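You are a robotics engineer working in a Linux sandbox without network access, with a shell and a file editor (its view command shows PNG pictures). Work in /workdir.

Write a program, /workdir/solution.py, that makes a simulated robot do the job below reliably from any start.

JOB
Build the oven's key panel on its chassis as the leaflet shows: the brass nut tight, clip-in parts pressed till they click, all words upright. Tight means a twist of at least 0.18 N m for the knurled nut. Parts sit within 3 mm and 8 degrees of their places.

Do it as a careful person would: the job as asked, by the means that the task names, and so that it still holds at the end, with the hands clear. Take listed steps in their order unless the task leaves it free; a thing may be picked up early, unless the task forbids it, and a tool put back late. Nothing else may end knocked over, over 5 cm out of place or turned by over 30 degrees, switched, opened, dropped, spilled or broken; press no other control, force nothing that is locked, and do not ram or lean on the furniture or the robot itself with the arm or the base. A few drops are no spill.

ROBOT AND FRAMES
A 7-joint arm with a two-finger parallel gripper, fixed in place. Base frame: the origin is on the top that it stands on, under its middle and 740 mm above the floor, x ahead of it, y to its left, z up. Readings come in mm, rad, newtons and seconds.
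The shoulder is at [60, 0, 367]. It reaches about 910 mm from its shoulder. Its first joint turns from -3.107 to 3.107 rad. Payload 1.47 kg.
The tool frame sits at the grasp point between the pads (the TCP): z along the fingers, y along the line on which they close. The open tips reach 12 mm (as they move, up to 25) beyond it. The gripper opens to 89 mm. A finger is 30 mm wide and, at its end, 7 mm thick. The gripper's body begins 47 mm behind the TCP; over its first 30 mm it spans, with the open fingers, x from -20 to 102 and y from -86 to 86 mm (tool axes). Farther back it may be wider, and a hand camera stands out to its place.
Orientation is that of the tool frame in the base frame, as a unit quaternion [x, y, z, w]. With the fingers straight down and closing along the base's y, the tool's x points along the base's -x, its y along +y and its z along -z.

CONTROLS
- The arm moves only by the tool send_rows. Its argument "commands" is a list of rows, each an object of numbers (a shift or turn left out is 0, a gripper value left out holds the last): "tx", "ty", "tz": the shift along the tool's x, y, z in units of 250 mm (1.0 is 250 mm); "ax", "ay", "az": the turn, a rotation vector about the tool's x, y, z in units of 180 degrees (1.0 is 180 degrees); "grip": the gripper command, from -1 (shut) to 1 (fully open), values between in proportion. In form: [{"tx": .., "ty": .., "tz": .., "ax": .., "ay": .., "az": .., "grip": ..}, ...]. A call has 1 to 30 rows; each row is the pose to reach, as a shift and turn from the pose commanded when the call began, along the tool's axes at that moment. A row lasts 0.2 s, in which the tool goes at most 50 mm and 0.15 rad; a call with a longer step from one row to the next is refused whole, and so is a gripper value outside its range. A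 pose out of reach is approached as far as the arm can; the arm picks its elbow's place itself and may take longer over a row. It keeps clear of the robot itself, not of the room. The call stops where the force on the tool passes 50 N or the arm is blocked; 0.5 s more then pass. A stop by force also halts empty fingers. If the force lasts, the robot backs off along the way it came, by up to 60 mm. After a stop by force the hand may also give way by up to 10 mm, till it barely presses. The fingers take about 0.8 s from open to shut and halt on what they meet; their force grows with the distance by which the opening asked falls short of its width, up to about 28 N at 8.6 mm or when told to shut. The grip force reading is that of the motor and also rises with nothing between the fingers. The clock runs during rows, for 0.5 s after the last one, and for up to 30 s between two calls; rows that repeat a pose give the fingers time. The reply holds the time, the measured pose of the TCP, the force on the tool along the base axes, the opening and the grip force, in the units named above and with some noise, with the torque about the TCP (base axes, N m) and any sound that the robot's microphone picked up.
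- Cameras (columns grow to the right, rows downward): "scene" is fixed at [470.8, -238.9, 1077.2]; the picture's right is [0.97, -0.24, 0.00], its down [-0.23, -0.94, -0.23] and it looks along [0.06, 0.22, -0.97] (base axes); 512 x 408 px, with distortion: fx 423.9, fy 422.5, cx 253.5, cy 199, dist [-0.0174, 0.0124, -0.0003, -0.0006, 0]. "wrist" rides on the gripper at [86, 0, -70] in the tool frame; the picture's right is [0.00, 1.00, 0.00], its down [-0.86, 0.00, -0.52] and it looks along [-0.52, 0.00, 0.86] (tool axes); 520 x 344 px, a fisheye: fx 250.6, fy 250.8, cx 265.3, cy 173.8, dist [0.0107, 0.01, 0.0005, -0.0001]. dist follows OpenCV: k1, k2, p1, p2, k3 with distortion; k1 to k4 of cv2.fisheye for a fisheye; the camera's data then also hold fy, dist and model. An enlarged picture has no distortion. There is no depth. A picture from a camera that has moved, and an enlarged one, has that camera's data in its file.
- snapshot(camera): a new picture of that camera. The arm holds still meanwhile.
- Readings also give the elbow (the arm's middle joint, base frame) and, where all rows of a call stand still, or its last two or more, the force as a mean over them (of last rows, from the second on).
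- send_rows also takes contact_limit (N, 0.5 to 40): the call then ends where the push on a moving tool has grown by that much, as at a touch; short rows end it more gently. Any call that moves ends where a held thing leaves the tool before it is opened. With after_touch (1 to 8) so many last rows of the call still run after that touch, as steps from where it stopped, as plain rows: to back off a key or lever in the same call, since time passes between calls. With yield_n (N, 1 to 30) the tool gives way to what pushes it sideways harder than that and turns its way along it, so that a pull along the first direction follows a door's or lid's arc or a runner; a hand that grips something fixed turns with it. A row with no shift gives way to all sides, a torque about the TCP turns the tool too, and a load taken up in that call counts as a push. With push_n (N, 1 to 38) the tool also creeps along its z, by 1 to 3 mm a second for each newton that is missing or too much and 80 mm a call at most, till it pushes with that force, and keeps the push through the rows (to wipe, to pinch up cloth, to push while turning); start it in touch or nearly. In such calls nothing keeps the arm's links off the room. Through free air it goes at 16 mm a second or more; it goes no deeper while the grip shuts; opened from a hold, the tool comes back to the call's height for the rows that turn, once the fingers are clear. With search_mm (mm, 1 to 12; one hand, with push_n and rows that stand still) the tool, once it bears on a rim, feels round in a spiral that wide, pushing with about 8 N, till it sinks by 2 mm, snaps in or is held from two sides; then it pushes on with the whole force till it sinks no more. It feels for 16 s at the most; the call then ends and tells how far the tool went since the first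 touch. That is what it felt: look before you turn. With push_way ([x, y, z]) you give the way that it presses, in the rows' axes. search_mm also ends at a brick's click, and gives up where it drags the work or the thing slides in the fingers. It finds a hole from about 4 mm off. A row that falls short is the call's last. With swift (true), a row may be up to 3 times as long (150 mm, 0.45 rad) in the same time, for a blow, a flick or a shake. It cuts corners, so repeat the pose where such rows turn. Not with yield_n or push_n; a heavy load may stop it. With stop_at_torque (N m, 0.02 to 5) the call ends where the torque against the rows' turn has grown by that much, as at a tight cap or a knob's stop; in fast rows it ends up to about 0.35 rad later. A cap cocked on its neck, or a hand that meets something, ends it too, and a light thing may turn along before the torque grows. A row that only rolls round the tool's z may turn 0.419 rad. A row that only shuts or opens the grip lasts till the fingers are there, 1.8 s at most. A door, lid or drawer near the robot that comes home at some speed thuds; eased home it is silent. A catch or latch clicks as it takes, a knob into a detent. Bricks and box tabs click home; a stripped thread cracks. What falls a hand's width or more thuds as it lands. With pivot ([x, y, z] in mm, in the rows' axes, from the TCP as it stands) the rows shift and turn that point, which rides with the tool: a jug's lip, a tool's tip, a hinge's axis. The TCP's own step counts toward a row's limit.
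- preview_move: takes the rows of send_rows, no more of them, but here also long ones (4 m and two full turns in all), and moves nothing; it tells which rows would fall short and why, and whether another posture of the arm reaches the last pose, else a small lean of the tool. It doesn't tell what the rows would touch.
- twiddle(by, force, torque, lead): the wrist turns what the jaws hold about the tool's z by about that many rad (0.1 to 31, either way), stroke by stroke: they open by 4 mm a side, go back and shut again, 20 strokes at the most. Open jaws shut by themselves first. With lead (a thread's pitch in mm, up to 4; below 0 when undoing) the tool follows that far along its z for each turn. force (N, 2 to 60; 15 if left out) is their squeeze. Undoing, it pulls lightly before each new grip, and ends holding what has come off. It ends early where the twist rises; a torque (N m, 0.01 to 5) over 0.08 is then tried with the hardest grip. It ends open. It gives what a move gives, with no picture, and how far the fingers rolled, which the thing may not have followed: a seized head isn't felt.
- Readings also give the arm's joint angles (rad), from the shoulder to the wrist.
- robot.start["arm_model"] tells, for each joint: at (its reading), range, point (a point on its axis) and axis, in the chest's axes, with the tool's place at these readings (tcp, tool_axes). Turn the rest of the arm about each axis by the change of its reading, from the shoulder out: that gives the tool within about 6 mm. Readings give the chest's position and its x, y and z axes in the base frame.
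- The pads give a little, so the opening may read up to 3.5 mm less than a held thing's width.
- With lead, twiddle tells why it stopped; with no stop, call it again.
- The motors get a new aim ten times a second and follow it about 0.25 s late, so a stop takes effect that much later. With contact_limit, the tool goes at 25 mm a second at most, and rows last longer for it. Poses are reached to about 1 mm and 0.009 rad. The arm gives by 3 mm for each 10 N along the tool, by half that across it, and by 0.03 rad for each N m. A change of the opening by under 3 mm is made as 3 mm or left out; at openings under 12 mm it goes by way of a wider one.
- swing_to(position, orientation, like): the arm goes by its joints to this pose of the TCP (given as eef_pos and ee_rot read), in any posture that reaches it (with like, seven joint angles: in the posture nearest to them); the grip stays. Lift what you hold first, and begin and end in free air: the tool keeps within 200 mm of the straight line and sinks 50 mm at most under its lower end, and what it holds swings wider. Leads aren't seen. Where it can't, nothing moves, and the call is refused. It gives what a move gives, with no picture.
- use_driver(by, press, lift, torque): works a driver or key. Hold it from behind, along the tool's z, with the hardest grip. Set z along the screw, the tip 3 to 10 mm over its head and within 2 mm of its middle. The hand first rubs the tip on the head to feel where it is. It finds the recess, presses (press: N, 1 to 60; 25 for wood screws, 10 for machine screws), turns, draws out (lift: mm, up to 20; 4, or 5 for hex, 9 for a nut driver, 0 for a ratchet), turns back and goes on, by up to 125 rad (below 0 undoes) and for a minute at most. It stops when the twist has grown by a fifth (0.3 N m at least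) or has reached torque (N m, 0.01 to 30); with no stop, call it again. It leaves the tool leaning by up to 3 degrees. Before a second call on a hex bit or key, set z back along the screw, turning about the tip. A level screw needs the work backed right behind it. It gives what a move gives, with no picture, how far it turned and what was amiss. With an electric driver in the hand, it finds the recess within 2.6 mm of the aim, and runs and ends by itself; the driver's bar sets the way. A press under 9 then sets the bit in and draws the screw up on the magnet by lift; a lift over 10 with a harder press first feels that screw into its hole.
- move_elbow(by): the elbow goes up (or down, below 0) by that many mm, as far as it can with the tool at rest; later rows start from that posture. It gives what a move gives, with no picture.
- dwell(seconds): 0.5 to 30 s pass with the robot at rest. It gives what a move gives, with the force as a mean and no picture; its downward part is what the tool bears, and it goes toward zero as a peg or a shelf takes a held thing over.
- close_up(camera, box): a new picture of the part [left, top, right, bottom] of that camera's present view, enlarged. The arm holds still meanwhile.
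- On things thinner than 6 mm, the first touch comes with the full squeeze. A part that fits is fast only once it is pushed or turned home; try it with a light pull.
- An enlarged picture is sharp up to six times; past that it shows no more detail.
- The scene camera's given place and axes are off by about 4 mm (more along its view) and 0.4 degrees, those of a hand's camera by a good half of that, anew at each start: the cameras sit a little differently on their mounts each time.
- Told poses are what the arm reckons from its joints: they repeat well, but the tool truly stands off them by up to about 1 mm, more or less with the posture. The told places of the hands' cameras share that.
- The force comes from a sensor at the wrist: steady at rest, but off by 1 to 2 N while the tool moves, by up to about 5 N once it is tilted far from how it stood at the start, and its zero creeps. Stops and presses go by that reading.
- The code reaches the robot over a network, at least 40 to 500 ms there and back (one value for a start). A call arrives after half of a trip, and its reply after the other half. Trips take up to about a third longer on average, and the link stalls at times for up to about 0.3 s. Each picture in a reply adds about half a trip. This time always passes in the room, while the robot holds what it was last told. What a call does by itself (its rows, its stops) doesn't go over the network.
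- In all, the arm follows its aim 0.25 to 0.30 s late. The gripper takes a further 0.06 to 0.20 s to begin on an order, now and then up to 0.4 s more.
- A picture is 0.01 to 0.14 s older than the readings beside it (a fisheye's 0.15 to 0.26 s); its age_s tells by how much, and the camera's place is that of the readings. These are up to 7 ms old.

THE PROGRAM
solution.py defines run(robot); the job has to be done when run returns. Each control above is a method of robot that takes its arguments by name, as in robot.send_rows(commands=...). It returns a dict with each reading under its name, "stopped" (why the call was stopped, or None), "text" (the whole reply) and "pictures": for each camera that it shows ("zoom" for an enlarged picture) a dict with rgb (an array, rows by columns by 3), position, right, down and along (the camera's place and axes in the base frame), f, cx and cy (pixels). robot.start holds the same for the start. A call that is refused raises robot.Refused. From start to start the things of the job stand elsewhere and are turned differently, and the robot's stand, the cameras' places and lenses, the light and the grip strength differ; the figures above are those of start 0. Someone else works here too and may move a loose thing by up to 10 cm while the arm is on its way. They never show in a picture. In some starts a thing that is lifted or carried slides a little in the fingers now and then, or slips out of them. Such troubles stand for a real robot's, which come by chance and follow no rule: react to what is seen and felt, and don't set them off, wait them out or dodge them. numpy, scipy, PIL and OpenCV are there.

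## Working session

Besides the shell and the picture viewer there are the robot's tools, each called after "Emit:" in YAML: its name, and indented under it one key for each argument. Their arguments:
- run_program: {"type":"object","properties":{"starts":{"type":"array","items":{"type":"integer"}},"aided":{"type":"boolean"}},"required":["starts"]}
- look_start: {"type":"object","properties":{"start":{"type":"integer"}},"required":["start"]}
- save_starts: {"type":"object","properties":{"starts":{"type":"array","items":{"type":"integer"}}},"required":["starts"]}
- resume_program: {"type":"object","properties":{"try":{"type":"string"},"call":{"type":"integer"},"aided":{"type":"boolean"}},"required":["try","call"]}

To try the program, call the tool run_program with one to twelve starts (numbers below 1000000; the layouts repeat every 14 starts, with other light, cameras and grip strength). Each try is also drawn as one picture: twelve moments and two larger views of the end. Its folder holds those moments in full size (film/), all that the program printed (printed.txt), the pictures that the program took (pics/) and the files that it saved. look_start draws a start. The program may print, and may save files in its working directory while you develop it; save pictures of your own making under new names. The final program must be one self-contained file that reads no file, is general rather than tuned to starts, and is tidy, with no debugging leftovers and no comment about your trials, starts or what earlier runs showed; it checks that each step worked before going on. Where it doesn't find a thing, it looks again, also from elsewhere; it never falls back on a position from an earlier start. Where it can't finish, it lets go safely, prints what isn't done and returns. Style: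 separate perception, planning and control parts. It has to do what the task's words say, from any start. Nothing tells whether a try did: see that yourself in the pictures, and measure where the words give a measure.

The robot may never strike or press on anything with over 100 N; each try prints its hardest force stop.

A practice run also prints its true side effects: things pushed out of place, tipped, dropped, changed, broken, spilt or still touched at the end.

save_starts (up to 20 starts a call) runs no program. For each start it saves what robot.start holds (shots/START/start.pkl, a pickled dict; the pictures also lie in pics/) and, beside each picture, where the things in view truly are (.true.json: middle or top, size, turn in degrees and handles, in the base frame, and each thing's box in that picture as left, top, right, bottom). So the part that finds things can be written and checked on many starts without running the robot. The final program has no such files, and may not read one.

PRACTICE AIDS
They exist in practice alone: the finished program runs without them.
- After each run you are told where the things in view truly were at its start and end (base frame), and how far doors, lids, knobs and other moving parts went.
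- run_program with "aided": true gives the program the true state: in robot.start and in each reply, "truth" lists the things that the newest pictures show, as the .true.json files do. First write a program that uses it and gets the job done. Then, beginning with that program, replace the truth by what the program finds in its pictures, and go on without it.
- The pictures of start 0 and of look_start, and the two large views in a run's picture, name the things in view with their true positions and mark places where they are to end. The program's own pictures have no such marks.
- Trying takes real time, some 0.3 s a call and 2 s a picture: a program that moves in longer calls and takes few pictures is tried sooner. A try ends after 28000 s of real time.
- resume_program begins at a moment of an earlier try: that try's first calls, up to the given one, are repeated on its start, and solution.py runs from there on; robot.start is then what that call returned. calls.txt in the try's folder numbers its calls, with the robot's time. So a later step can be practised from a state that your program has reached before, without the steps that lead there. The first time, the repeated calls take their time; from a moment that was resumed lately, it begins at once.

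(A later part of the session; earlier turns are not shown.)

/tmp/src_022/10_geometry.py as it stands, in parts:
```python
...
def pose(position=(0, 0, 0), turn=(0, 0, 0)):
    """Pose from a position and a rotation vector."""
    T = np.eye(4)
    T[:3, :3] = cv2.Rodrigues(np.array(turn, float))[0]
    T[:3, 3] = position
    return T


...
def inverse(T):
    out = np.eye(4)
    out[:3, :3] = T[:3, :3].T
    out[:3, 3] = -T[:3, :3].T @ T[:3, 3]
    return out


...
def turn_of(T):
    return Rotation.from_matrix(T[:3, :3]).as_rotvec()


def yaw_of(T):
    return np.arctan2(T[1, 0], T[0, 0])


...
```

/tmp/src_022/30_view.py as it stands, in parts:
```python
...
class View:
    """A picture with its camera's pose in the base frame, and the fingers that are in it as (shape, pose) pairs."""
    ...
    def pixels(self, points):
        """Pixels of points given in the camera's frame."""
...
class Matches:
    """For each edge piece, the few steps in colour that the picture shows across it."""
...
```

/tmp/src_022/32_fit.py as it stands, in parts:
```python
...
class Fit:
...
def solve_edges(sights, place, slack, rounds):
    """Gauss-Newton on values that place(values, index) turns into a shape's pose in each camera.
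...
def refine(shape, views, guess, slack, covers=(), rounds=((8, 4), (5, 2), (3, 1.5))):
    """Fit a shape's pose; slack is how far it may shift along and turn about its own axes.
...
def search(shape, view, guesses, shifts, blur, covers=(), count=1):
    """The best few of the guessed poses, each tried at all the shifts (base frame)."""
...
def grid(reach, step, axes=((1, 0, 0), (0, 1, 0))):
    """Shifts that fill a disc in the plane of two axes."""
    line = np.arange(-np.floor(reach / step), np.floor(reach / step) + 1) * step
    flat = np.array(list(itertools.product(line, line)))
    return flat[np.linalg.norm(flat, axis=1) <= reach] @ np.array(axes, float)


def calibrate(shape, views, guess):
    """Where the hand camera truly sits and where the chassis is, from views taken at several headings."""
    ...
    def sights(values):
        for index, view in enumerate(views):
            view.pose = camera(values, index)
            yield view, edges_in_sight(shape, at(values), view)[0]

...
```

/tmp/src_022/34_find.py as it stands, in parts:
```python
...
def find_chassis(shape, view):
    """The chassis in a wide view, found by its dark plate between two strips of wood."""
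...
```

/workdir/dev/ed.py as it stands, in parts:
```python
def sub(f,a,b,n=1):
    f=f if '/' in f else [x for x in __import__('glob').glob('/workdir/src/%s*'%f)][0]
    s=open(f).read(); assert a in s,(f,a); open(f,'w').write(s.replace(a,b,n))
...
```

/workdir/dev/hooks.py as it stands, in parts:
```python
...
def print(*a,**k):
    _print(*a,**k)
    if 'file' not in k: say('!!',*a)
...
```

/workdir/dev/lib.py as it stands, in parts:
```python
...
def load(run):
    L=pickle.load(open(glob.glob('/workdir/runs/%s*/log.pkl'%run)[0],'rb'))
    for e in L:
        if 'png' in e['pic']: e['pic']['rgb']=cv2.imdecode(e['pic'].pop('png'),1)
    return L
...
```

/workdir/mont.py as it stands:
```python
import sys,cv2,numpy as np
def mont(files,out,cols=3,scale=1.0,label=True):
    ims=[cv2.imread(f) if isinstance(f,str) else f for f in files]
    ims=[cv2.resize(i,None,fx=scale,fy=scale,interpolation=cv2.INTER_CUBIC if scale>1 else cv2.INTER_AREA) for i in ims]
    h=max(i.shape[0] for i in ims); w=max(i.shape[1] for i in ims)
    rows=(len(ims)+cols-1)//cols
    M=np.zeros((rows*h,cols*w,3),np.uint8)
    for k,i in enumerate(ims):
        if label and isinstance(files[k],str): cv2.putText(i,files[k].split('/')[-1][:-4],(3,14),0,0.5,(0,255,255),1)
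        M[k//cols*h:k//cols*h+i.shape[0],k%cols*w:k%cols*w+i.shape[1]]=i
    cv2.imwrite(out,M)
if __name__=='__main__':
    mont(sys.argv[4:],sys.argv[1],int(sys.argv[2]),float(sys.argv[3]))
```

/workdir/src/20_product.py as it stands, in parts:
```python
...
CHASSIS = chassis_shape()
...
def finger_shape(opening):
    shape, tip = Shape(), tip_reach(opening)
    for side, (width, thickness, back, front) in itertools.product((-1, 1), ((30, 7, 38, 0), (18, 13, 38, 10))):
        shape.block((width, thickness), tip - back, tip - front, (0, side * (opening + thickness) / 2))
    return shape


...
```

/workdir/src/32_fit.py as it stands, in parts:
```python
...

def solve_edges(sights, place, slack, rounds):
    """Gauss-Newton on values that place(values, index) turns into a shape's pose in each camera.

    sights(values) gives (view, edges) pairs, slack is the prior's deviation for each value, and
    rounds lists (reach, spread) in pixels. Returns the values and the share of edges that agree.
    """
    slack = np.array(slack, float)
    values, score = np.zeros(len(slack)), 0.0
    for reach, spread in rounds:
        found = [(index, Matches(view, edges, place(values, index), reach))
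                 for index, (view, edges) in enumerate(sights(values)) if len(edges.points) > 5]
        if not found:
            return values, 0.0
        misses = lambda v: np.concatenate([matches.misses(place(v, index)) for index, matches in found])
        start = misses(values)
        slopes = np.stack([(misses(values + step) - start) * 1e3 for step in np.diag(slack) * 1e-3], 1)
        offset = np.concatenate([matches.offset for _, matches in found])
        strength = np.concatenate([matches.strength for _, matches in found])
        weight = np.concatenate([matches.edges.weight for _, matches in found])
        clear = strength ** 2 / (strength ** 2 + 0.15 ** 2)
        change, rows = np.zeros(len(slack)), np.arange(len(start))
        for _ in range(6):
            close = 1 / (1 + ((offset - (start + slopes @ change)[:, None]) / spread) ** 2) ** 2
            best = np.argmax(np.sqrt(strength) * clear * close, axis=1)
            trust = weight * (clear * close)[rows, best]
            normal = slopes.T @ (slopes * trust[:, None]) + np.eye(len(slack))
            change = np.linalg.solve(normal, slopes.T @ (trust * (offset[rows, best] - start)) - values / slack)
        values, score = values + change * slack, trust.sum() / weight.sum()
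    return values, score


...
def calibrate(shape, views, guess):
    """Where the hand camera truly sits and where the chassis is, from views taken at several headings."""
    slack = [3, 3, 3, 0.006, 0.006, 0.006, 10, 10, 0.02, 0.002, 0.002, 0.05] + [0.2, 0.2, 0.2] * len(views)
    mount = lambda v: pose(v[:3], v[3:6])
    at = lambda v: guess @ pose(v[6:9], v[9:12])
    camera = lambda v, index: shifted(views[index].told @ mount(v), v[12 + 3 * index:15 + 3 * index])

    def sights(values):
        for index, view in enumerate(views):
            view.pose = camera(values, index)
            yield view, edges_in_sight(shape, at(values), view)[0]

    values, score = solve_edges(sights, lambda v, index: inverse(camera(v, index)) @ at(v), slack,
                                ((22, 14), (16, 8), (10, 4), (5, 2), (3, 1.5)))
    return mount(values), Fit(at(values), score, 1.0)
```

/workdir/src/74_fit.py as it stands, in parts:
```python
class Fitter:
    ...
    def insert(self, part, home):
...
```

```bash
cd /workdir; cat dev/lib.py dev/hooks.py; ls runs | tail -30; ls runs/024_start75; head -30 runs/024_start75/trace.txt | cut -c1-220; python3 - <<'E'
import pickle
L=pickle.load(open('/workdir/runs/024_start75/log.pkl','rb'))
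for i,e in enumerate(L[:12]):
    print(i,{k:(v if not hasattr(v,'shape') else v.shape) for k,v in e.items() if k not in('pic','picture')} if isinstance(e,dict) else type(e))
E
```

```text
import glob,pickle,sys
for f in sorted(glob.glob('/workdir/src/*.py')): exec(compile(open(f).read(),f,'exec'))
np.set_printoptions(precision=2,suppress=True,linewidth=170)
sys.path.insert(0,'/workdir')
from mont import mont
def load(run):
    L=pickle.load(open(glob.glob('/workdir/runs/%s*/log.pkl'%run)[0],'rb'))
    for e in L:
        if 'png' in e['pic']: e['pic']['rgb']=cv2.imdecode(e['pic'].pop('png'),1)
    return L
def draw(view,edges,in_cam,scale=1,trust=None,im=None):
    if im is None: im=cv2.resize(view.rgb[:,:,::-1].astype('u1'),None,fx=scale,fy=scale,interpolation=cv2.INTER_CUBIC)
    m,s,n=view.edge_pixels(edges,in_cam)
    for k,(a,b) in enumerate(zip(m-s*.6,m+s*.6)):
        if np.abs(a).max()>5000: continue
        c=(0,255,0) if edges.outline[k] else (255,255,0)
        if trust is not None and trust[k]<0.3: c=(0,0,255)
        cv2.line(im,tuple(int(x) for x in ((a+.5)*scale-.5)*16),tuple(int(x) for x in ((b+.5)*scale-.5)*16),c,1,cv2.LINE_AA,4)
    return im
def bundle(views,build,x0,sig,incam,rounds=((14,8),(10,4),(6,2),(4,1.2),(3,1.0),(3,1.0)),hide=None):
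    """x: dict of params. build(x)->Shape; incam(x,i)->pose of shape in camera i"""
    keys=list(x0); v0=np.array([x0[k] for k in keys],float); v=v0.copy(); sg=np.array([sig.get(k,sig.get('*')) for k in keys])
    D=lambda v: dict(zip(keys,v))
    for reach,spread in rounds:
        x=D(v); sh=build(x); ms=[]
        for i,vw in enumerate(views):
            T=incam(x,i); e=sh.seen_from(inverse(T)[:3,3],cull=False); keep=(e.weight>0)&vw.shows(vw.pixels(apply(T,e.points)))
            if hide is not None: keep&=~hide(i,apply(T,e.points))
            ms.append((Matches(vw,e.pick(keep),T,reach),keep))
        def miss(x,sh,only=None):
            out=[]
            for i,(m,keep) in enumerate(ms):
                T=incam(x,i)
                out.append(m.misses(T,None if sh is None else sh.seen_from(inverse(T)[:3,3],cull=False).points[keep]))
            return np.concatenate(out)
        r0=miss(x,None); J=np.zeros((len(r0),len(v)))
        for j,k in enumerate(keys):
            d=v.copy(); d[j]+=1e-3; x1=D(d)
            J[:,j]=(miss(x1,build(x1) if not k.startswith('_') else None)-r0)/1e-3
        dv=np.zeros(len(v)); off=np.concatenate([m.offset for m,_ in ms]); st=np.concatenate([m.strength for m,_ in ms]); wt=np.concatenate([m.edges.weight for m,_ in ms])
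        for it in range(8):
            gap=off-(r0+J@dv)[:,None]; clear=st**2/(st**2+.15**2); close=1/(1+(gap/spread)**2)**2
            b=np.argmax(np.sqrt(st)*clear*close,1)[:,None]; tk=lambda a:np.take_along_axis(a,b,1)[:,0]
            w=tk(clear*close)*wt/0.5**2
            H=J.T@(J*w[:,None])+np.diag(1/sg**2); dv=np.linalg.solve(H,J.T@(w*(tk(off)-r0))-(v-v0)/sg**2)
        v=v+dv; g=tk(off)-r0-J@dv
        print('reach',reach,'rms %.2f'%np.sqrt((w*g**2).sum()/w.sum()),'inl %.2f'%((w*.25).sum()/wt.sum()))
    return D(v),dict(zip(keys,np.sqrt(np.diag(np.linalg.inv(H)))))

# ---- dev hooks ----
import pickle,time,sys,functools
np.set_printoptions(precision=2,suppress=True,linewidth=200)
_tr=open('trace.txt','w')
def say(*a): print(*a,file=_tr,flush=True)
_print=print
def print(*a,**k):
    _print(*a,**k)
    if 'file' not in k: say('!!',*a)
LOG=[]; VERB=[True]; NCALL=[0]; START=[None]; CUR={}
_SKIP=('time','eef_pos','ee_rot','wrist_force','ft_torque','opening','grasp_force','joint angles','elbow','chest position','chest axes',"joints allow a turn about the tool's z of",'mean force','truth')
def _where():
    f=sys._getframe(2); names=[]; part=None
    while f:
        n=f.f_code.co_name
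        if n not in('call','_logged','move','look','w','advance','searches','<module>','run','build','fit','_run') and f.f_globals is globals():
            names.append(n)
            if part is None and isinstance(f.f_locals.get('part'),Part) and n not in('<listcomp>',): part=f.f_locals['part']
        f=f.f_back
    return '/'.join(names[:2][::-1]),part
_call=Arm.call
def _logged(self,control,**a):
    NCALL[0]+=1; tag,part=_where()
    try: r=_call(self,control,**a)
    except Setback as e:
        say('%3d REFUSED %s %s'%(NCALL[0],tag,e)); raise
    if r.get('pictures'):
        p=list(r['pictures'].values())[0]
        LOG.append(dict(n=NCALL[0],pic=p,tool=self.tool,o=self.opening,truth=r.get('truth'),corr=self.correction.copy(),tag=tag+' '+(part.name if part else '')))
        if 'scene' in CUR and CUR['scene']: s=CUR['scene']; LOG[-1].update(chassis=s.chassis,loose={p.name:T for p,T in s.loose.items()},fitted=[p.name for p in s.fitted],table=s.table,edge=s.edge,fix=[T for _,T in s.fixtures])
        say('%3d %s #%d %s'%(NCALL[0],control,len(LOG)-1,LOG[-1]['tag']))
    elif 'eef_pos' in r:
        extra=[l[:200] for l in r['text'].split('\n') if l.split(':')[0] not in _SKIP and 'changed by as much as was asked' not in l]
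        say('%3d %-9s %s t=%.1f p=%s F=%s T=%s o=%.1f g=%.0f %s%s'%(NCALL[0],control,tag,r['time'],r['eef_pos'],r['wrist_force'],r['ft_torque'],r['opening'],r['grasp_force'],'STOP ' if r['stopped'] else '',extra or ''))
    return r
Arm.call=_logged
def after(owner,name,note):
    f=getattr(owner,name) if owner else globals()[name]
    @functools.wraps(f)
    def w(*a,**k):
        r=f(*a,**k); note(r,*a); return r
    setattr(owner,name,w) if owner else globals().__setitem__(name,w)
def before(owner,name,note):
    f=getattr(owner,name)
    @functools.wraps(f)
    def w(*a,**k):
        note(*a); return f(*a,**k)
    setattr(owner,name,w)
def _caller(): 
    f=sys._getframe(3)
    return f.f_code.co_name,f.f_locals
after(None,'sight_standing',lambda r,kin,view,guess,*a: say('  sight',kin[0].name,'' if r.part is kin[0] else 'IS '+r.part.name,'q %.2f'%r.quality,r.legible,r.pose[:2,3]-guess[:2,3],'%.1f'%np.degrees(wrap(yaw_of(r.pose)-yaw_of(guess))),'at',r.pose[:3,3]))
after(None,'has_slid',lambda r,*a: r and say('  SLID'))
def _refined(r,shape,views,guess,*a):
    name,loc=_caller()
    if name=='line_up': say('  base %.2f %.2f'%(r.score,r.seen),(r.pose@inverse(guess)@loc['seat']-loc['seat'])[:3,3])
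    if name in('confirm','is_home'): say('  done %.2f %.2f'%(r.score,r.seen),(r.pose-guess)[:3,3],np.degrees(turn_of(inverse(guess)@r.pose)))
after(None,'refine',_refined)
before(Fitter,'close_on',lambda f,part,g: say('grasp',part.name,'direct',g.direct,'cost %.1f'%g.cost,'open',g.opening,g.joints))
def _pressed(r,arm,force=None):
    f=CUR.get('fitter')
    if f and f.grasp and 'part' in CUR: say('  >> %s'%('press %d'%force if np.ndim(force)==0 else 'touch'),(arm.tool@inverse(f.grasp.hold))[:3,3]-f.scene.seat(CUR['part'])[:3,3],arm.force,arm.heard)
after(Arm,'press',_pressed); after(Arm,'feel',_pressed)
def _fit(f,part):
    CUR.update(fitter=f,part=part); s=f.scene; k=len(s.fitted)
    pickle.dump(dict(chassis=s.chassis,table=s.table,fix=[T for _,T in s.fixtures],loose={p.name:T for p,T in s.loose.items()},fitted=[p.name for p in s.fitted],corr=f.arm.correction,start=START[0],n=NCALL[0]),open('state%d.pkl'%k,'wb')); say('== state',k,part.name,'call',NCALL[0])
before(Fitter,'fit',_fit)
def _bench(r,sv): CUR['scene']=sv.scene; say('corr',sv.arm.correction[:3,3],np.degrees(turn_of(sv.arm.correction)),'chassis',sv.scene.chassis[:3,3],np.degrees(turn_of(sv.scene.chassis)))
after(Surveyor,'find_bench',_bench)
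after(Surveyor,'survey',lambda r,sv,*a: say('survey: missing',[p.name for p in sv.parts if p not in sv.scene.loose and p not in sv.scene.fitted]))
after(Surveyor,'look_for',lambda r,sv,part,*a: say('look_for',part.name,sv.scene.loose[part][:3,3],'up',sv.scene.loose[part][2,:3],r))
def _hunted(r,part,views,point,reach,scene):
    LOG[-1].update(hunt=dict(part=part.name,n=len(views),point=point,reach=reach,pose=r.pose,q=r.quality))
    say('  hunt',part.name,len(views),'at',point,'q %.2f'%r.quality,r.legible,'centre',apply(r.pose,part.body.centre),'up',r.pose[2,:3])
after(None,'find_fallen',_hunted)
after(Planner,'carry',lambda r,pl,part,g,j,s,goal: say('  carry',None if r is None else (len(r),'%.0f mm'%np.linalg.norm(np.diff(r[:,:2,3],axis=0),axis=1).sum(),'top %.0f'%(r@inverse(g.hold))[:,2,3].max()),j))
def dump():
    for e in LOG:
        p=e['pic']
        if 'rgb' in p: e['pic']=dict({k:v for k,v in p.items() if k!='rgb'},png=cv2.imencode('.png',np.asarray(p['rgb']))[1])
    pickle.dump(LOG,open('log.pkl','wb'))
def restore(robot,path):
    parts=leaflet_steps(); P={p.name:p for p in parts}
    d=pickle.load(open(path,'rb')); now=robot.start; robot.start=d['start']; START[0]=d['start']; arm=Arm(robot); arm.reading=now; arm.aim=arm.tool; arm.correction=d['corr']; NCALL[0]=d['n']
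    sv=Surveyor(arm,parts); sv.scene=Scene(d['chassis'],d['table'],-224.0,list(zip([ROBOT_STAND]+[s[0] for s in SHEETS],d['fix'])),{P[k]:T for k,T in d['loose'].items()},[P[k] for k in d['fitted']]); sv.planner=Planner(arm.kinematics,sv.scene); CUR['scene']=sv.scene
    return arm,sv,P
_run=run
def run(robot):
    START[0]=dict(robot.start)
    try: experiment(robot) if 'experiment' in globals() else _run(robot)
    finally: dump()
022_start46
022_start47
022_start49
022_start50
022_start53
022_start55
023_start56
023_start57
023_start58
023_start59
023_start60
023_start61
023_start62
023_start63
023_start64
023_start65
023_start67
023_start68
024_start69
024_start70
024_start71
024_start72
024_start73
024_start74
024_start75
024_start76
024_start77
024_start78
024_start79
024_start81
calls.txt
film
film.png
log.pkl
pics
printed.txt
solution.py
state0.pkl
state1.pkl
state2.pkl
state3.pkl
trace.txt
  1 send_rows find_bench t=1.1 p=[462.5, -16.8, 362.9] F=[0.0, 0.4, 0.3] T=[-0.06, 0.0, 0.0] o=88.7 g=0 
  2 swing_to  <genexpr>/leg t=5.0 p=[529.8, -19.6, 392.8] F=[0.1, 0.4, 0.5] T=[-0.07, 0.03, -0.02] o=88.7 g=0 
  3 dwell     go/rest t=6.1 p=[529.8, -19.6, 392.7] F=[-0.2, 0.4, 0.5] T=[-0.07, -0.01, -0.02] o=88.7 g=0 
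  4 snapshot #0 find_bench 
  5 swing_to  <genexpr>/leg t=10.7 p=[553.8, 45.4, 341.5] F=[-0.2, -0.7, 0.0] T=[0.12, 0.04, -0.05] o=88.7 g=0 
  6 dwell     go/rest t=11.9 p=[553.8, 45.2, 341.6] F=[-0.3, -0.6, 0.0] T=[0.1, 0.03, -0.06] o=88.7 g=0 
  7 snapshot #1 find_bench 
  8 swing_to  <genexpr>/leg t=14.8 p=[454.2, 64.7, 113.8] F=[0.0, 0.1, 0.7] T=[0.0, -0.01, 0.0] o=88.7 g=0 
  9 dwell     go/rest t=16.0 p=[454.4, 65.1, 113.8] F=[-0.2, -0.2, 0.5] T=[0.03, -0.03, 0.01] o=88.7 g=0 
 10 close_up #2 find_bench 
 11 swing_to  <genexpr>/leg t=18.5 p=[453.6, 15.0, 113.7] F=[0.0, -0.2, 0.1] T=[0.02, 0.01, 0.0] o=88.7 g=0 
 12 dwell     go/rest t=19.7 p=[453.9, 15.0, 113.9] F=[0.2, -0.2, 0.2] T=[0.02, 0.04, 0.0] o=88.7 g=0 
 13 close_up #3 find_bench 
 14 swing_to  <genexpr>/leg t=24.0 p=[454.7, 105.2, 114.0] F=[-0.1, 0.0, 0.3] T=[0.0, -0.02, 0.0] o=88.7 g=0 
 15 dwell     go/rest t=25.1 p=[454.6, 105.2, 113.9] F=[0.0, 0.1, 0.3] T=[-0.01, 0.01, 0.0] o=88.7 g=0 
 16 close_up #4 find_bench 
 17 swing_to  <genexpr>/leg t=27.7 p=[454.6, -45.4, 114.1] F=[0.0, 0.2, 0.2] T=[-0.03, 0.01, 0.0] o=88.7 g=0 
 18 dwell     go/rest t=28.9 p=[454.5, -45.2, 113.9] F=[0.0, 0.1, 0.1] T=[-0.02, -0.01, 0.0] o=88.7 g=0 
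 19 close_up #5 find_bench 
 20 swing_to  <genexpr>/leg t=31.9 p=[454.7, -75.1, 113.9] F=[0.2, 0.1, 0.4] T=[-0.02, 0.03, 0.0] o=88.7 g=0 
 21 dwell     go/rest t=33.1 p=[454.7, -75.2, 114.0] F=[0.1, 0.2, 0.4] T=[-0.03, 0.02, 0.0] o=88.7 g=0 
 22 close_up #6 find_bench 
corr [-0.71  2.13  0.83] [ 0.07 -0.15  0.19] chassis [451.46  15.45  24.  ] [0.08 0.15 0.  ]
 23 send_rows survey t=35.6 p=[454.7, -75.2, 114.0] F=[0.1, 0.2, 0.3] T=[-0.03, 0.03, 0.0] o=88.7 g=0 
 24 swing_to  <genexpr>/leg t=38.0 p=[243.2, 15.4, 379.5] F=[0.1, -0.2, 0.2] T=[0.04, 0.04, 0.01] o=88.7 g=0 
 25 dwell     go/rest t=39.2 p=[243.3, 15.5, 379.4] F=[0.1, 0.0, 0.5] T=[0.0, 0.03, 0.0] o=88.7 g=0 
 26 close_up #7 survey/scan 
 27 close_up #8 survey/scan 
 28 swing_to  <genexpr>/leg t=50.5 p=[354.0, 15.8, 358.3] F=[0.0, 0.1, 0.2] T=[-0.03, 0.03, -0.01] o=88.7 g=0 
 29 dwell     go/rest t=51.7 p=[354.0, 15.9, 358.7] F=[0.2, 0.2, 0.3] T=[-0.05, 0.06, -0.01] o=88.7 g=0 
0 {'n': 4, 'tool': (4, 4), 'o': 88.7, 'truth': None, 'corr': (4, 4), 'tag': 'find_bench '}
1 {'n': 7, 'tool': (4, 4), 'o': 88.7, 'truth': None, 'corr': (4, 4), 'tag': 'find_bench '}
2 {'n': 10, 'tool': (4, 4), 'o': 88.7, 'truth': None, 'corr': (4, 4), 'tag': 'find_bench '}
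3 {'n': 13, 'tool': (4, 4), 'o': 88.7, 'truth': None, 'corr': (4, 4), 'tag': 'find_bench '}
4 {'n': 16, 'tool': (4, 4), 'o': 88.7, 'truth': None, 'corr': (4, 4), 'tag': 'find_bench '}
5 {'n': 19, 'tool': (4, 4), 'o': 88.7, 'truth': None, 'corr': (4, 4), 'tag': 'find_bench '}
6 {'n': 22, 'tool': (4, 4), 'o': 88.7, 'truth': None, 'corr': (4, 4), 'tag': 'find_bench '}
7 {'n': 26, 'tool': (4, 4), 'o': 88.7, 'truth': None, 'corr': (4, 4), 'tag': 'survey/scan ', 'chassis': (4, 4), 'loose': {}, 'fitted': [], 'table': (3,), 'edge': (), 'fix': [array([[1., 0., 0., 0.],
       [0., 1., 0., 0.],
       [0., 0., 1., 0.],
       [0., 0., 0., 1.]]), array([[ 9.90424588e-01, -6.14573939e-02,  1.23620886e-01,
         4.58958187e+02],
       [ 1.37795701e-01,  4.94914088e-01, -8.57946613e-01,
         2.42305398e+02],
       [-8.45455495e-03,  8.66765847e-01,  4.98643647e-01,
         8.73796997e-01],
       [ 0.00000000e+00,  0.00000000e+00,  0.00000000e+00,
         1.00000000e+00]]), array([[ 9.67601433e-01, -1.22864948e-01,  2.20571238e-01,
         8.41143487e+02],
       [ 2.52420018e-01,  4.90195253e-01, -8.34261799e-01,
         1.25931998e+02],
       [-5.62144141e-03,  8.62909508e-01,  5.05327202e-01,
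         1.95791590e+00],
       [ 0.00000000e+00,  0.00000000e+00,  0.00000000e+00,
         1.00000000e+00]])]}
8 {'n': 27, 'tool': (4, 4), 'o': 88.7, 'truth': None, 'corr': (4, 4), 'tag': 'survey/scan ', 'chassis': (4, 4), 'loose': {}, 'fitted': [], 'table': (3,), 'edge': (), 'fix': [array([[1., 0., 0., 0.],
       [0., 1., 0., 0.],
       [0., 0., 1., 0.],
       [0., 0., 0., 1.]]), array([[ 9.90424588e-01, -6.14573939e-02,  1.23620886e-01,
         4.58958187e+02],
       [ 1.37795701e-01,  4.94914088e-01, -8.57946613e-01,
         2.42305398e+02],
       [-8.45455495e-03,  8.66765847e-01,  4.98643647e-01,
         8.73796997e-01],
       [ 0.00000000e+00,  0.00000000e+00,  0.00000000e+00,
         1.00000000e+00]]), array([[ 9.67601433e-01, -1.22864948e-01,  2.20571238e-01,
         8.41143487e+02],
       [ 2.52420018e-01,  4.90195253e-01, -8.34261799e-01,
         1.25931998e+02],
       [-5.62144141e-03,  8.62909508e-01,  5.05327202e-01,
         1.95791590e+00],
       [ 0.00000000e+00,  0.00000000e+00,  0.00000000e+00,
         1.00000000e+00]])]}
9 {'n': 30, 'tool': (4, 4), 'o': 88.7, 'truth': None, 'corr': (4, 4), 'tag': 'survey/scan ', 'chassis': (4, 4), 'loose': {}, 'fitted': [], 'table': (3,), 'edge': (), 'fix': [array([[1., 0., 0., 0.],
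       [0., 1., 0., 0.],
       [0., 0., 1., 0.],
       [0., 0., 0., 1.]]), array([[ 9.90424588e-01, -6.14573939e-02,  1.23620886e-01,
         4.58958187e+02],
       [ 1.37795701e-01,  4.94914088e-01, -8.57946613e-01,
         2.42305398e+02],
       [-8.45455495e-03,  8.66765847e-01,  4.98643647e-01,
         8.73796997e-01],
       [ 0.00000000e+00,  0.00000000e+00,  0.00000000e+00,
         1.00000000e+00]]), array([[ 9.67601433e-01, -1.22864948e-01,  2.20571238e-01,
         8.41143487e+02],
       [ 2.52420018e-01,  4.90195253e-01, -8.34261799e-01,
         1.25931998e+02],
       [-5.62144141e-03,  8.62909508e-01,  5.05327202e-01,
         1.95791590e+00],
       [ 0.00000000e+00,  0.00000000e+00,  0.00000000e+00,
         1.00000000e+00]])]}
10 {'n': 31, 'tool': (4, 4), 'o': 88.7, 'truth': None, 'corr': (4, 4), 'tag': 'survey/scan ', 'chassis': (4, 4), 'loose': {}, 'fitted': [], 'table': (3,), 'edge': (), 'fix': [array([[1., 0., 0., 0.],
       [0., 1., 0., 0.],
       [0., 0., 1., 0.],
       [0., 0., 0., 1.]]), array([[ 9.90424588e-01, -6.14573939e-02,  1.23620886e-01,
         4.58958187e+02],
       [ 1.37795701e-01,  4.94914088e-01, -8.57946613e-01,
         2.42305398e+02],
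       [-8.45455495e-03,  8.66765847e-01,  4.98643647e-01,
         8.73796997e-01],
       [ 0.00000000e+00,  0.00000000e+00,  0.00000000e+00,
         1.00000000e+00]]), array([[ 9.67601433e-01, -1.22864948e-01,  2.20571238e-01,
         8.41143487e+02],
       [ 2.52420018e-01,  4.90195253e-01, -8.34261799e-01,
         1.25931998e+02],
       [-5.62144141e-03,  8.62909508e-01,  5.05327202e-01,
         1.95791590e+00],
       [ 0.00000000e+00,  0.00000000e+00,  0.00000000e+00,
         1.00000000e+00]])]}
11 {'n': 34, 'tool': (4, 4), 'o': 88.7, 'truth': None, 'corr': (4, 4), 'tag': 'survey/scan ', 'chassis': (4, 4), 'loose': {}, 'fitted': [], 'table': (3,), 'edge': (), 'fix': [array([[1., 0., 0., 0.],
       [0., 1., 0., 0.],
       [0., 0., 1., 0.],
       [0., 0., 0., 1.]]), array([[ 9.90424588e-01, -6.14573939e-02,  1.23620886e-01,
         4.58958187e+02],
       [ 1.37795701e-01,  4.94914088e-01, -8.57946613e-01,
         2.42305398e+02],
       [-8.45455495e-03,  8.66765847e-01,  4.98643647e-01,
         8.73796997e-01],
       [ 0.00000000e+00,  0.00000000e+00,  0.00000000e+00,
         1.00000000e+00]]), array([[ 9.67601433e-01, -1.22864948e-01,  2.20571238e-01,
         8.41143487e+02],
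       [ 2.52420018e-01,  4.90195253e-01, -8.34261799e-01,
         1.25931998e+02],
       [-5.62144141e-03,  8.62909508e-01,  5.05327202e-01,
         1.95791590e+00],
       [ 0.00000000e+00,  0.00000000e+00,  0.00000000e+00,
         1.00000000e+00]])]}
```

```bash
cd /workdir; cat > dev/t40.py <<'E'
import sys; sys.path.insert(0,'/workdir/dev')
from lib import *
import multiprocessing as mp
def case(run):
    L=load(run); B=[e for e in L if e['tag'].startswith('find_bench')]
    ov=[e for e in B if e['pic'].get('model')]
    ch=find_chassis(CHASSIS,View(ov[-2]['pic']))
    views=[View(e['pic'],hand=[(finger_shape(e['o']),e['tool'])]) for e in B if not e['pic'].get('model')]
    return ch,views
def one(run):
    ch,views=case(run)
    c,fit=calibrate(CHASSIS,views,ch.pose)
    per=[refine(CHASSIS,[v],fit.pose,(1e-3,)*3+(1e-6,)*3,rounds=((3,1.5),)).score for v in views]
    return '%s guess %s %.2f -> %s %s score %.2f corr %s %s per %s'%(run,ch.pose[:2,3],np.degrees(yaw_of(ch.pose)),fit.pose[:3,3],np.degrees(turn_of(fit.pose)),fit.score,c[:3,3],np.degrees(turn_of(c)),np.array(per))
if __name__=='__main__':
    runs=sorted(p.split('/')[-2] for pat in sys.argv[1:] for p in glob.glob('/workdir/runs/%s/log.pkl'%pat))
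    with mp.Pool(8) as P:
        for s in P.imap(one,runs): print(s,flush=True)
E
nproc; export OMP_NUM_THREADS=1; time python3 dev/t40.py '023*' '024*' '022*'
```

```text
2multiprocessing.pool.RemoteTraceback: 
"""
Traceback (most recent call last):
  File "/workdir/dev/t40.py", line 11, in one
    ch,views=case(run)
             ~~~~^^^^^
  File "/workdir/dev/t40.py", line 7, in case
    ch=find_chassis(CHASSIS,View(ov[-2]['pic']))
                                 ~~^^^^
IndexError: list index out of range
"""

The above exception was the direct cause of the following exception:

Traceback (most recent call last):
  File "/workdir/dev/t40.py", line 18, in <module>
    for s in P.imap(one,runs): print(s,flush=True)
             ~~~~~~^^^^^^^^^^
IndexError: list index out of range

real	0m3.467s
user	0m5.304s
sys	0m1.016s
```

```bash
cd /workdir; sed -i 's/mp.Pool(8)/mp.Pool(2)/' dev/t40.py; export OMP_NUM_THREADS=1; time python3 dev/t40.py '023*' '024*' '018*'
```

```text
018_start42 guess [547.37  13.86] -0.05 -> [549.59  12.55  24.  ] [-0.04 -0.01 -0.06] score 0.82 corr [ 0.61 -0.27 -4.23] [ 0.26 -0.01  0.01] per [0.82 0.81 0.88 0.78 0.8 ]
018_start43 guess [451.22 117.96] -0.28 -> [449.69 113.74  24.  ] [ 0.06  0.06 -0.03] score 0.74 corr [ 0.55 -0.25  0.92] [-0.1   0.11 -0.16] per [0.72 0.71 0.83 0.72 0.71]
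018_start44 guess [504.5   65.74] 0.20 -> [501.51  64.04  24.  ] [ 0.05 -0.18 -0.37] score 0.73 corr [ 1.98  2.04 -0.97] [-0.03 -0.29  0.4 ] per [0.43 0.75 0.87 0.78 0.78]
018_start45 guess [450.67 112.43] 0.10 -> [449.22 113.7   24.  ] [0.03 0.05 0.11] score 0.75 corr [-1.88 -0.23 -0.5 ] [-0.19 -0.11  0.24] per [0.73 0.7  0.86 0.74 0.73]
018_start46 guess [501.47  14.67] -0.18 -> [500.8   12.95  24.  ] [ 0.01 -0.13  0.06] score 0.80 corr [ 1.65 -0.42 -3.37] [ 0.02  0.01 -0.2 ] per [0.77 0.79 0.88 0.79 0.81]
018_start47 guess [453.83  12.01] -0.31 -> [450.11  13.64  24.  ] [ 0.04  0.05 -0.01] score 0.77 corr [-2.09  2.33  1.04] [-0.1   0.02 -0.17] per [0.76 0.71 0.87 0.77 0.76]
018_start48 guess [504.06 114.06] -0.02 -> [499.6  113.26  24.  ] [-0.01 -0.04  0.07] score 0.81 corr [ 0.69  0.86 -1.01] [-0.27 -0.03 -0.09] per [0.78 0.8  0.88 0.79 0.8 ]
018_start49 guess [502.26  66.39] 0.10 -> [500.7  64.   24. ] [ 0.04 -0.08  0.07] score 0.81 corr [0.49 0.07 0.09] [ 0.01  0.14 -0.08] per [0.78 0.8  0.88 0.78 0.79]
018_start50 guess [549.89  60.72] 0.14 -> [549.58  62.43  24.  ] [-0.06  0.03 -0.02] score 0.81 corr [-0.76  2.21 -2.42] [ 0.25 -0.14  0.13] per [0.78 0.68 0.86 0.78 0.78]
018_start51 guess [549.04 117.19] 0.08 -> [550.22 113.44  24.  ] [ 0.07 -0.03  0.  ] score 0.72 corr [ 1.89 -0.26 -3.39] [-0.03 -0.03  0.02] per [0.73 0.68 0.81 0.72 0.69]
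018_start53 guess [ 452.46 -184.54] 0.11 -> [ 450.02 -186.12   24.  ] [ 0.1   0.03 -0.  ] score 0.81 corr [-1.44  2.2  -0.01] [0.16 0.1  0.03] per [0.77 0.85 0.81 0.79]
018_start54 guess [500.83 114.86] 0.01 -> [499.58 113.55  24.  ] [ 0.12  0.01 -0.07] score 0.81 corr [0.09 1.37 0.74] [ 0.16 -0.1   0.09] per [0.78 0.81 0.88 0.79 0.79]
023_start56 guess [548.94  13.8 ] 0.08 -> [550.02  14.19  24.  ] [ 0.09 -0.01  0.03] score 0.81 corr [-1.74 -2.68 -1.93] [-0.08 -0.01  0.08] per [0.8  0.81 0.86 0.79 0.8 ]
023_start57 guess [452.24 112.17] -0.20 -> [449.92 113.16  24.  ] [ 0.02 -0.06  0.05] score 0.79 corr [-0.14  0.14 -3.7 ] [-0.08 -0.1  -0.16] per [0.79 0.75 0.87 0.77 0.8 ]
023_start58 guess [499.11  65.69] 0.10 -> [499.73  63.24  24.  ] [0.03 0.02 0.03] score 0.82 corr [ 0.75 -0.18 -1.77] [0.11 0.03 0.14] per [0.81 0.81 0.87 0.8  0.79]
023_start59 guess [449.72 119.67] -0.15 -> [449.95 114.48  24.  ] [ 0.16 -0.1  -0.06] score 0.63 corr [ 0.04 -0.98  5.86] [ 0.07  0.18 -0.05] per [0.32 0.45 0.51 0.25 0.27]
023_start60 guess [498.5   14.78] 0.01 -> [499.9   12.57  24.  ] [ 0.01  0.01 -0.04] score 0.82 corr [ 1.15 -0.1  -0.55] [0.3  0.01 0.02] per [0.82 0.83 0.87 0.79 0.8 ]
023_start61 guess [450.17  11.89] 0.09 -> [449.42  13.61  24.  ] [0.04 0.12 0.  ] score 0.81 corr [-1.17  1.67 -1.99] [ 0.17 -0.21  0.18] per [0.79 0.79 0.88 0.8  0.82]
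023_start62 guess [500.46 114.61] 0.02 -> [500.33 112.07  24.  ] [-0.06 -0.02 -0.1 ] score 0.82 corr [ 0.31  0.68 -0.44] [0.18 0.16 0.15] per [0.8  0.82 0.88 0.79 0.8 ]
023_start63 guess [499.26  64.38] -0.16 -> [500.17  63.22  24.  ] [-0.01 -0.02  0.03] score 0.81 corr [ 1.85 -0.33 -0.71] [ 0.25 -0.1  -0.17] per [0.77 0.8  0.89 0.8  0.81]
023_start64 guess [548.7   65.16] -0.05 -> [550.15  63.07  24.  ] [ 0.12 -0.   -0.08] score 0.80 corr [ 0.18 -0.02 -2.27] [ 0.22  0.02 -0.06] per [0.75 0.8  0.86 0.81 0.78]
023_start65 guess [549.75 113.4 ] 0.28 -> [550.43 113.16  24.  ] [-0.01 -0.03 -0.02] score 0.74 corr [ 0.31 -0.57 -1.66] [-0.02 -0.23 -0.  ] per [0.71 0.7  0.84 0.73 0.73]
023_start67 guess [ 449.06 -184.5 ] 0.37 -> [ 449.61 -186.98   24.  ] [ 0.08  0.11 -0.08] score 0.78 corr [ 1.13 -0.29  2.55] [0.16 0.03 0.13] per [0.76 0.87 0.76 0.75]
023_start68 guess [501.5  111.46] 0.30 -> [499.4  113.17  24.  ] [0.06 0.07 0.02] score 0.78 corr [-1.64  2.45 -0.72] [ 0.09 -0.17  0.17] per [0.75 0.75 0.88 0.79 0.77]
024_start69 guess [552.19  64.99] 0.09 -> [550.27  63.75  24.  ] [ 0.06 -0.01 -0.02] score 0.81 corr [ 1.78 -0.41  0.91] [-0.16 -0.2  -0.09] per [0.81 0.77 0.89 0.78 0.8 ]
024_start70 guess [553.55  12.58] 0.11 -> [549.85  13.33  24.  ] [0.01 0.01 0.05] score 0.82 corr [-0.78  1.02  5.76] [-0.07 -0.11  0.01] per [0.81 0.8  0.88 0.8  0.82]
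024_start71 guess [450.41 115.74] -0.61 -> [450.2  113.55  24.  ] [-0.03 -0.04 -0.01] score 0.80 corr [ 1.27 -0.27  0.38] [ 0.23 -0.01 -0.43] per [0.76 0.78 0.88 0.79 0.8 ]
024_start72 guess [504.55  63.39] -0.00 -> [500.02  63.44  24.  ] [-0.   -0.03 -0.01] score 0.80 corr [-0.57  1.93  0.52] [-0.17  0.   -0.12] per [0.76 0.77 0.87 0.79 0.8 ]
024_start73 guess [452.02 113.17] -0.24 -> [449.84 113.34  24.  ] [0.09 0.06 0.04] score 0.82 corr [ 2.07  1.08 -2.56] [ 0.01 -0.3  -0.12] per [0.83 0.81 0.88 0.78 0.79]
024_start74 guess [503.29  13.75] -0.03 -> [500.24  13.18  24.  ] [ 0.06 -0.04 -0.1 ] score 0.81 corr [-0.34  2.22  0.03] [ 0.02 -0.01 -0.01] per [0.82 0.79 0.88 0.79 0.78]
024_start75 guess [454.18  15.04] 0.15 -> [451.46  15.45  24.  ] [0.08 0.15 0.  ] score 0.51 corr [-0.71  2.13  0.83] [ 0.07 -0.15  0.19] per [0.16 0.24 0.31 0.26 0.44]
024_start76 guess [502.82 112.55] 0.02 -> [500.36 112.8   24.  ] [ 0.05 -0.02 -0.15] score 0.81 corr [ 0.29  1.44 -0.62] [-0.09 -0.26  0.17] per [0.79 0.79 0.88 0.8  0.81]
024_start77 guess [503.1   66.25] 0.04 -> [500.73  63.66  24.  ] [ 0.08 -0.06  0.04] score 0.81 corr [-1.02  0.35  2.24] [-0.08  0.27 -0.04] per [0.83 0.79 0.87 0.78 0.78]
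024_start78 guess [550.01  63.06] 0.36 -> [550.08  63.61  24.  ] [0.02 0.01 0.08] score 0.78 corr [-0.59  0.59 -3.57] [-0.01 -0.1   0.17] per [0.75 0.72 0.88 0.76 0.77]
024_start79 guess [551.42 115.37] 0.07 -> [549.94 113.27  24.  ] [-0.07  0.03  0.09] score 0.82 corr [ 0.32 -0.64  0.91] [-0.13  0.22  0.06] per [0.81 0.83 0.87 0.8  0.8 ]
024_start81 guess [ 453.94 -183.99] 0.43 -> [ 450.33 -187.2    24.  ] [ 0.02 -0.02  0.02] score 0.79 corr [ 0.03 -0.94  0.3 ] [-0.25  0.11  0.24] per [0.8  0.86 0.76 0.74]
real	0m40.411s
user	1m16.005s
sys	0m1.719s
```

```bash
cd /workdir; cat dev/ed.py; python3 - <<'E'
exec(open('dev/ed.py').read())
sub('32','''def solve_edges(sights, place, slack, rounds):
    """Gauss-Newton on values that place(values, index) turns into a shape's pose in each camera.

    sights(values) gives (view, edges) pairs, slack is the prior's deviation for each value, and
    rounds lists (reach, spread) in pixels. Returns the values and the share of edges that agree.
    """''','''def solve_edges(sights, place, slack, rounds, seeds=()):
    """Gauss-Newton on values that place(values, index) turns into a shape's pose in each camera.

    sights(values) gives (view, edges) pairs, slack is the prior's deviation for each value, and
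    rounds lists (reach, spread) in pixels. Seeds are the poses at which the first round seeks the edges.
    Returns the values and the share of edges that agree.
    """''')
sub('32','''        found = [(index, Matches(view, edges, place(values, index), reach))
                 for index, (view, edges) in enumerate(sights(values)) if len(edges.points) > 5]
''','''        found = [(index, Matches(view, edges, seeds[index] if seeds else place(values, index), reach))
                 for index, (view, edges) in enumerate(sights(values)) if len(edges.points) > 5]
''')
sub('32','''        values, score = values + change * slack, trust.sum() / weight.sum()
''','''        values, score, seeds = values + change * slack, trust.sum() / weight.sum(), ()
''')
sub('32','''    values, score = solve_edges(sights, lambda v, index: inverse(camera(v, index)) @ at(v), slack,
                                ((22, 14), (16, 8), (10, 4), (5, 2), (3, 1.5)))
''','''    def seed(view):
        fits = [refine(shape, [view], start, (2, 2, 3, 0.004, 0.004, 0.01), rounds=((10, 6), (8, 4), (5, 2), (3, 1.5)))
                for start in search(shape, view, [guess], grid(16, 0.7), 2.0, count=3)]
        return inverse(view.pose) @ max(fits, key=lambda fit: fit.score).pose

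    values, score = solve_edges(sights, lambda v, index: inverse(camera(v, index)) @ at(v), slack,
                                ((3, 40), (8, 4), (5, 2), (3, 1.5)), [seed(view) for view in views])
''')
E
export OMP_NUM_THREADS=1; time python3 dev/t40.py '023*' '024*' '018*'
```

```text
def sub(f,a,b,n=1):
    f=f if '/' in f else [x for x in __import__('glob').glob('/workdir/src/%s*'%f)][0]
    s=open(f).read(); assert a in s,(f,a); open(f,'w').write(s.replace(a,b,n))
def between(f,a,b,new):
    f=f if '/' in f else [x for x in __import__('glob').glob('/workdir/src/%s*'%f)][0]
    s=open(f).read(); i=s.index(a); j=s.index(b,i) if b else len(s); open(f,'w').write(s[:i]+new+s[j:])
018_start42 guess [547.37  13.86] -0.05 -> [549.59  12.55  24.  ] [-0.05 -0.01 -0.06] score 0.82 corr [ 0.61 -0.27 -4.23] [ 0.26 -0.01  0.01] per [0.82 0.81 0.88 0.78 0.8 ]
018_start43 guess [451.22 117.96] -0.28 -> [449.69 113.74  24.  ] [ 0.06  0.06 -0.03] score 0.74 corr [ 0.55 -0.25  0.92] [-0.1   0.11 -0.16] per [0.72 0.71 0.83 0.72 0.71]
018_start44 guess [504.5   65.74] 0.20 -> [500.68  63.86  24.  ] [ 0.06 -0.12 -0.01] score 0.81 corr [ 2.1   2.01 -0.86] [-0.1  -0.11  0.1 ] per [0.78 0.8  0.88 0.79 0.8 ]
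018_start45 guess [450.67 112.43] 0.10 -> [449.22 113.7   24.  ] [0.03 0.05 0.11] score 0.75 corr [-1.88 -0.22 -0.5 ] [-0.19 -0.11  0.24] per [0.73 0.7  0.86 0.74 0.73]
018_start46 guess [501.47  14.67] -0.18 -> [500.8   12.95  24.  ] [ 0.01 -0.13  0.06] score 0.80 corr [ 1.65 -0.42 -3.37] [ 0.02  0.01 -0.2 ] per [0.77 0.79 0.88 0.79 0.81]
018_start47 guess [453.83  12.01] -0.31 -> [450.11  13.64  24.  ] [ 0.04  0.05 -0.01] score 0.77 corr [-2.09  2.32  1.04] [-0.1   0.02 -0.17] per [0.76 0.71 0.86 0.77 0.76]
018_start48 guess [504.06 114.06] -0.02 -> [499.6  113.26  24.  ] [-0.01 -0.04  0.07] score 0.81 corr [ 0.69  0.86 -1.01] [-0.27 -0.03 -0.09] per [0.78 0.8  0.88 0.79 0.8 ]
018_start49 guess [502.26  66.39] 0.10 -> [500.7  64.   24. ] [ 0.04 -0.08  0.07] score 0.81 corr [0.49 0.06 0.09] [ 0.01  0.14 -0.08] per [0.78 0.8  0.88 0.78 0.79]
018_start50 guess [549.89  60.72] 0.14 -> [549.59  62.43  24.  ] [-0.06  0.02 -0.02] score 0.81 corr [-0.74  2.2  -2.41] [ 0.25 -0.15  0.13] per [0.78 0.78 0.88 0.8  0.82]
018_start51 guess [549.04 117.19] 0.08 -> [550.22 113.44  24.  ] [ 0.07 -0.03  0.  ] score 0.72 corr [ 1.88 -0.26 -3.39] [-0.03 -0.03  0.02] per [0.72 0.69 0.81 0.72 0.69]
018_start53 guess [ 452.46 -184.54] 0.11 -> [ 450.02 -186.12   24.  ] [ 0.11  0.03 -0.  ] score 0.81 corr [-1.44  2.2  -0.01] [0.16 0.1  0.03] per [0.77 0.85 0.81 0.79]
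018_start54 guess [500.83 114.86] 0.01 -> [499.58 113.55  24.  ] [ 0.12  0.01 -0.07] score 0.81 corr [0.09 1.37 0.74] [ 0.16 -0.1   0.09] per [0.78 0.81 0.88 0.79 0.79]
023_start56 guess [548.94  13.8 ] 0.08 -> [550.02  14.19  24.  ] [ 0.09 -0.01  0.03] score 0.81 corr [-1.74 -2.68 -1.93] [-0.08 -0.01  0.08] per [0.8  0.81 0.86 0.79 0.8 ]
023_start57 guess [452.24 112.17] -0.20 -> [449.92 113.16  24.  ] [ 0.02 -0.06  0.05] score 0.79 corr [-0.14  0.14 -3.7 ] [-0.08 -0.1  -0.16] per [0.79 0.75 0.87 0.77 0.8 ]
023_start58 guess [499.11  65.69] 0.10 -> [499.73  63.24  24.  ] [0.03 0.01 0.03] score 0.82 corr [ 0.75 -0.18 -1.77] [0.11 0.03 0.14] per [0.81 0.81 0.87 0.79 0.79]
023_start59 guess [449.72 119.67] -0.15 -> [450.03 114.    24.  ] [ 0.15 -0.07 -0.05] score 0.81 corr [ 0.02 -1.17  5.66] [ 0.12  0.18 -0.06] per [0.79 0.82 0.85 0.79 0.78]
023_start60 guess [498.5   14.78] 0.01 -> [499.9   12.57  24.  ] [ 0.    0.01 -0.04] score 0.82 corr [ 1.16 -0.11 -0.55] [0.29 0.01 0.02] per [0.82 0.82 0.87 0.79 0.8 ]
023_start61 guess [450.17  11.89] 0.09 -> [449.42  13.61  24.  ] [0.04 0.12 0.  ] score 0.81 corr [-1.17  1.67 -1.98] [ 0.17 -0.21  0.18] per [0.79 0.79 0.88 0.8  0.82]
023_start62 guess [500.46 114.61] 0.02 -> [500.33 112.07  24.  ] [-0.06 -0.02 -0.1 ] score 0.82 corr [ 0.31  0.68 -0.44] [0.18 0.16 0.15] per [0.8  0.81 0.88 0.78 0.8 ]
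023_start63 guess [499.26  64.38] -0.16 -> [500.17  63.22  24.  ] [-0.01 -0.02  0.03] score 0.81 corr [ 1.85 -0.33 -0.71] [ 0.25 -0.1  -0.17] per [0.77 0.8  0.89 0.8  0.81]
023_start64 guess [548.7   65.16] -0.05 -> [550.15  63.07  24.  ] [ 0.12 -0.   -0.08] score 0.80 corr [ 0.18 -0.03 -2.26] [ 0.22  0.02 -0.06] per [0.75 0.8  0.86 0.81 0.78]
023_start65 guess [549.75 113.4 ] 0.28 -> [550.43 113.16  24.  ] [-0.01 -0.03 -0.02] score 0.74 corr [ 0.31 -0.57 -1.66] [-0.02 -0.23 -0.  ] per [0.71 0.7  0.84 0.73 0.73]
023_start67 guess [ 449.06 -184.5 ] 0.37 -> [ 449.61 -186.98   24.  ] [ 0.08  0.11 -0.08] score 0.78 corr [ 1.13 -0.29  2.55] [0.16 0.03 0.13] per [0.76 0.87 0.76 0.75]
023_start68 guess [501.5  111.46] 0.30 -> [499.4  113.17  24.  ] [0.05 0.07 0.02] score 0.79 corr [-1.64  2.45 -0.72] [ 0.09 -0.17  0.17] per [0.75 0.75 0.88 0.79 0.77]
024_start69 guess [552.19  64.99] 0.09 -> [550.27  63.75  24.  ] [ 0.06 -0.01 -0.02] score 0.81 corr [ 1.78 -0.41  0.91] [-0.16 -0.2  -0.09] per [0.81 0.77 0.89 0.78 0.8 ]
024_start70 guess [553.55  12.58] 0.11 -> [549.85  13.33  24.  ] [0.01 0.01 0.05] score 0.82 corr [-0.78  1.02  5.76] [-0.07 -0.11  0.01] per [0.81 0.8  0.88 0.8  0.82]
024_start71 guess [450.41 115.74] -0.61 -> [450.2  113.55  24.  ] [-0.03 -0.04 -0.01] score 0.80 corr [ 1.27 -0.27  0.38] [ 0.23 -0.01 -0.43] per [0.76 0.78 0.88 0.79 0.8 ]
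024_start72 guess [504.55  63.39] -0.00 -> [500.02  63.44  24.  ] [-0.   -0.03 -0.01] score 0.80 corr [-0.57  1.93  0.52] [-0.17  0.   -0.12] per [0.76 0.76 0.87 0.79 0.8 ]
024_start73 guess [452.02 113.17] -0.24 -> [449.84 113.34  24.  ] [0.09 0.06 0.04] score 0.82 corr [ 2.07  1.08 -2.56] [ 0.01 -0.3  -0.12] per [0.83 0.81 0.88 0.78 0.79]
024_start74 guess [503.29  13.75] -0.03 -> [500.24  13.18  24.  ] [ 0.06 -0.04 -0.1 ] score 0.81 corr [-0.34  2.22  0.03] [ 0.02 -0.01 -0.01] per [0.82 0.79 0.88 0.79 0.78]
024_start75 guess [454.18  15.04] 0.15 -> [448.63  13.48  24.  ] [0.03 0.16 0.02] score 0.82 corr [1.17 4.42 2.25] [ 0.06 -0.05  0.21] per [0.79 0.82 0.86 0.81 0.83]
024_start76 guess [502.82 112.55] 0.02 -> [500.36 112.8   24.  ] [ 0.05 -0.02 -0.15] score 0.81 corr [ 0.29  1.44 -0.62] [-0.09 -0.26  0.17] per [0.79 0.79 0.88 0.8  0.81]
024_start77 guess [503.1   66.25] 0.04 -> [500.73  63.66  24.  ] [ 0.08 -0.06  0.04] score 0.81 corr [-1.02  0.35  2.24] [-0.08  0.27 -0.04] per [0.83 0.79 0.87 0.78 0.78]
024_start78 guess [550.01  63.06] 0.36 -> [550.08  63.61  24.  ] [0.02 0.01 0.08] score 0.78 corr [-0.59  0.58 -3.57] [-0.01 -0.1   0.18] per [0.75 0.73 0.88 0.77 0.77]
024_start79 guess [551.42 115.37] 0.07 -> [549.94 113.27  24.  ] [-0.07  0.03  0.09] score 0.82 corr [ 0.32 -0.64  0.91] [-0.13  0.22  0.06] per [0.81 0.83 0.87 0.8  0.8 ]
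024_start81 guess [ 453.94 -183.99] 0.43 -> [ 450.33 -187.2    24.  ] [ 0.02 -0.02  0.02] score 0.79 corr [ 0.03 -0.94  0.3 ] [-0.25  0.11  0.24] per [0.8  0.86 0.76 0.74]
real	0m55.346s
user	1m45.059s
sys	0m2.897s
```

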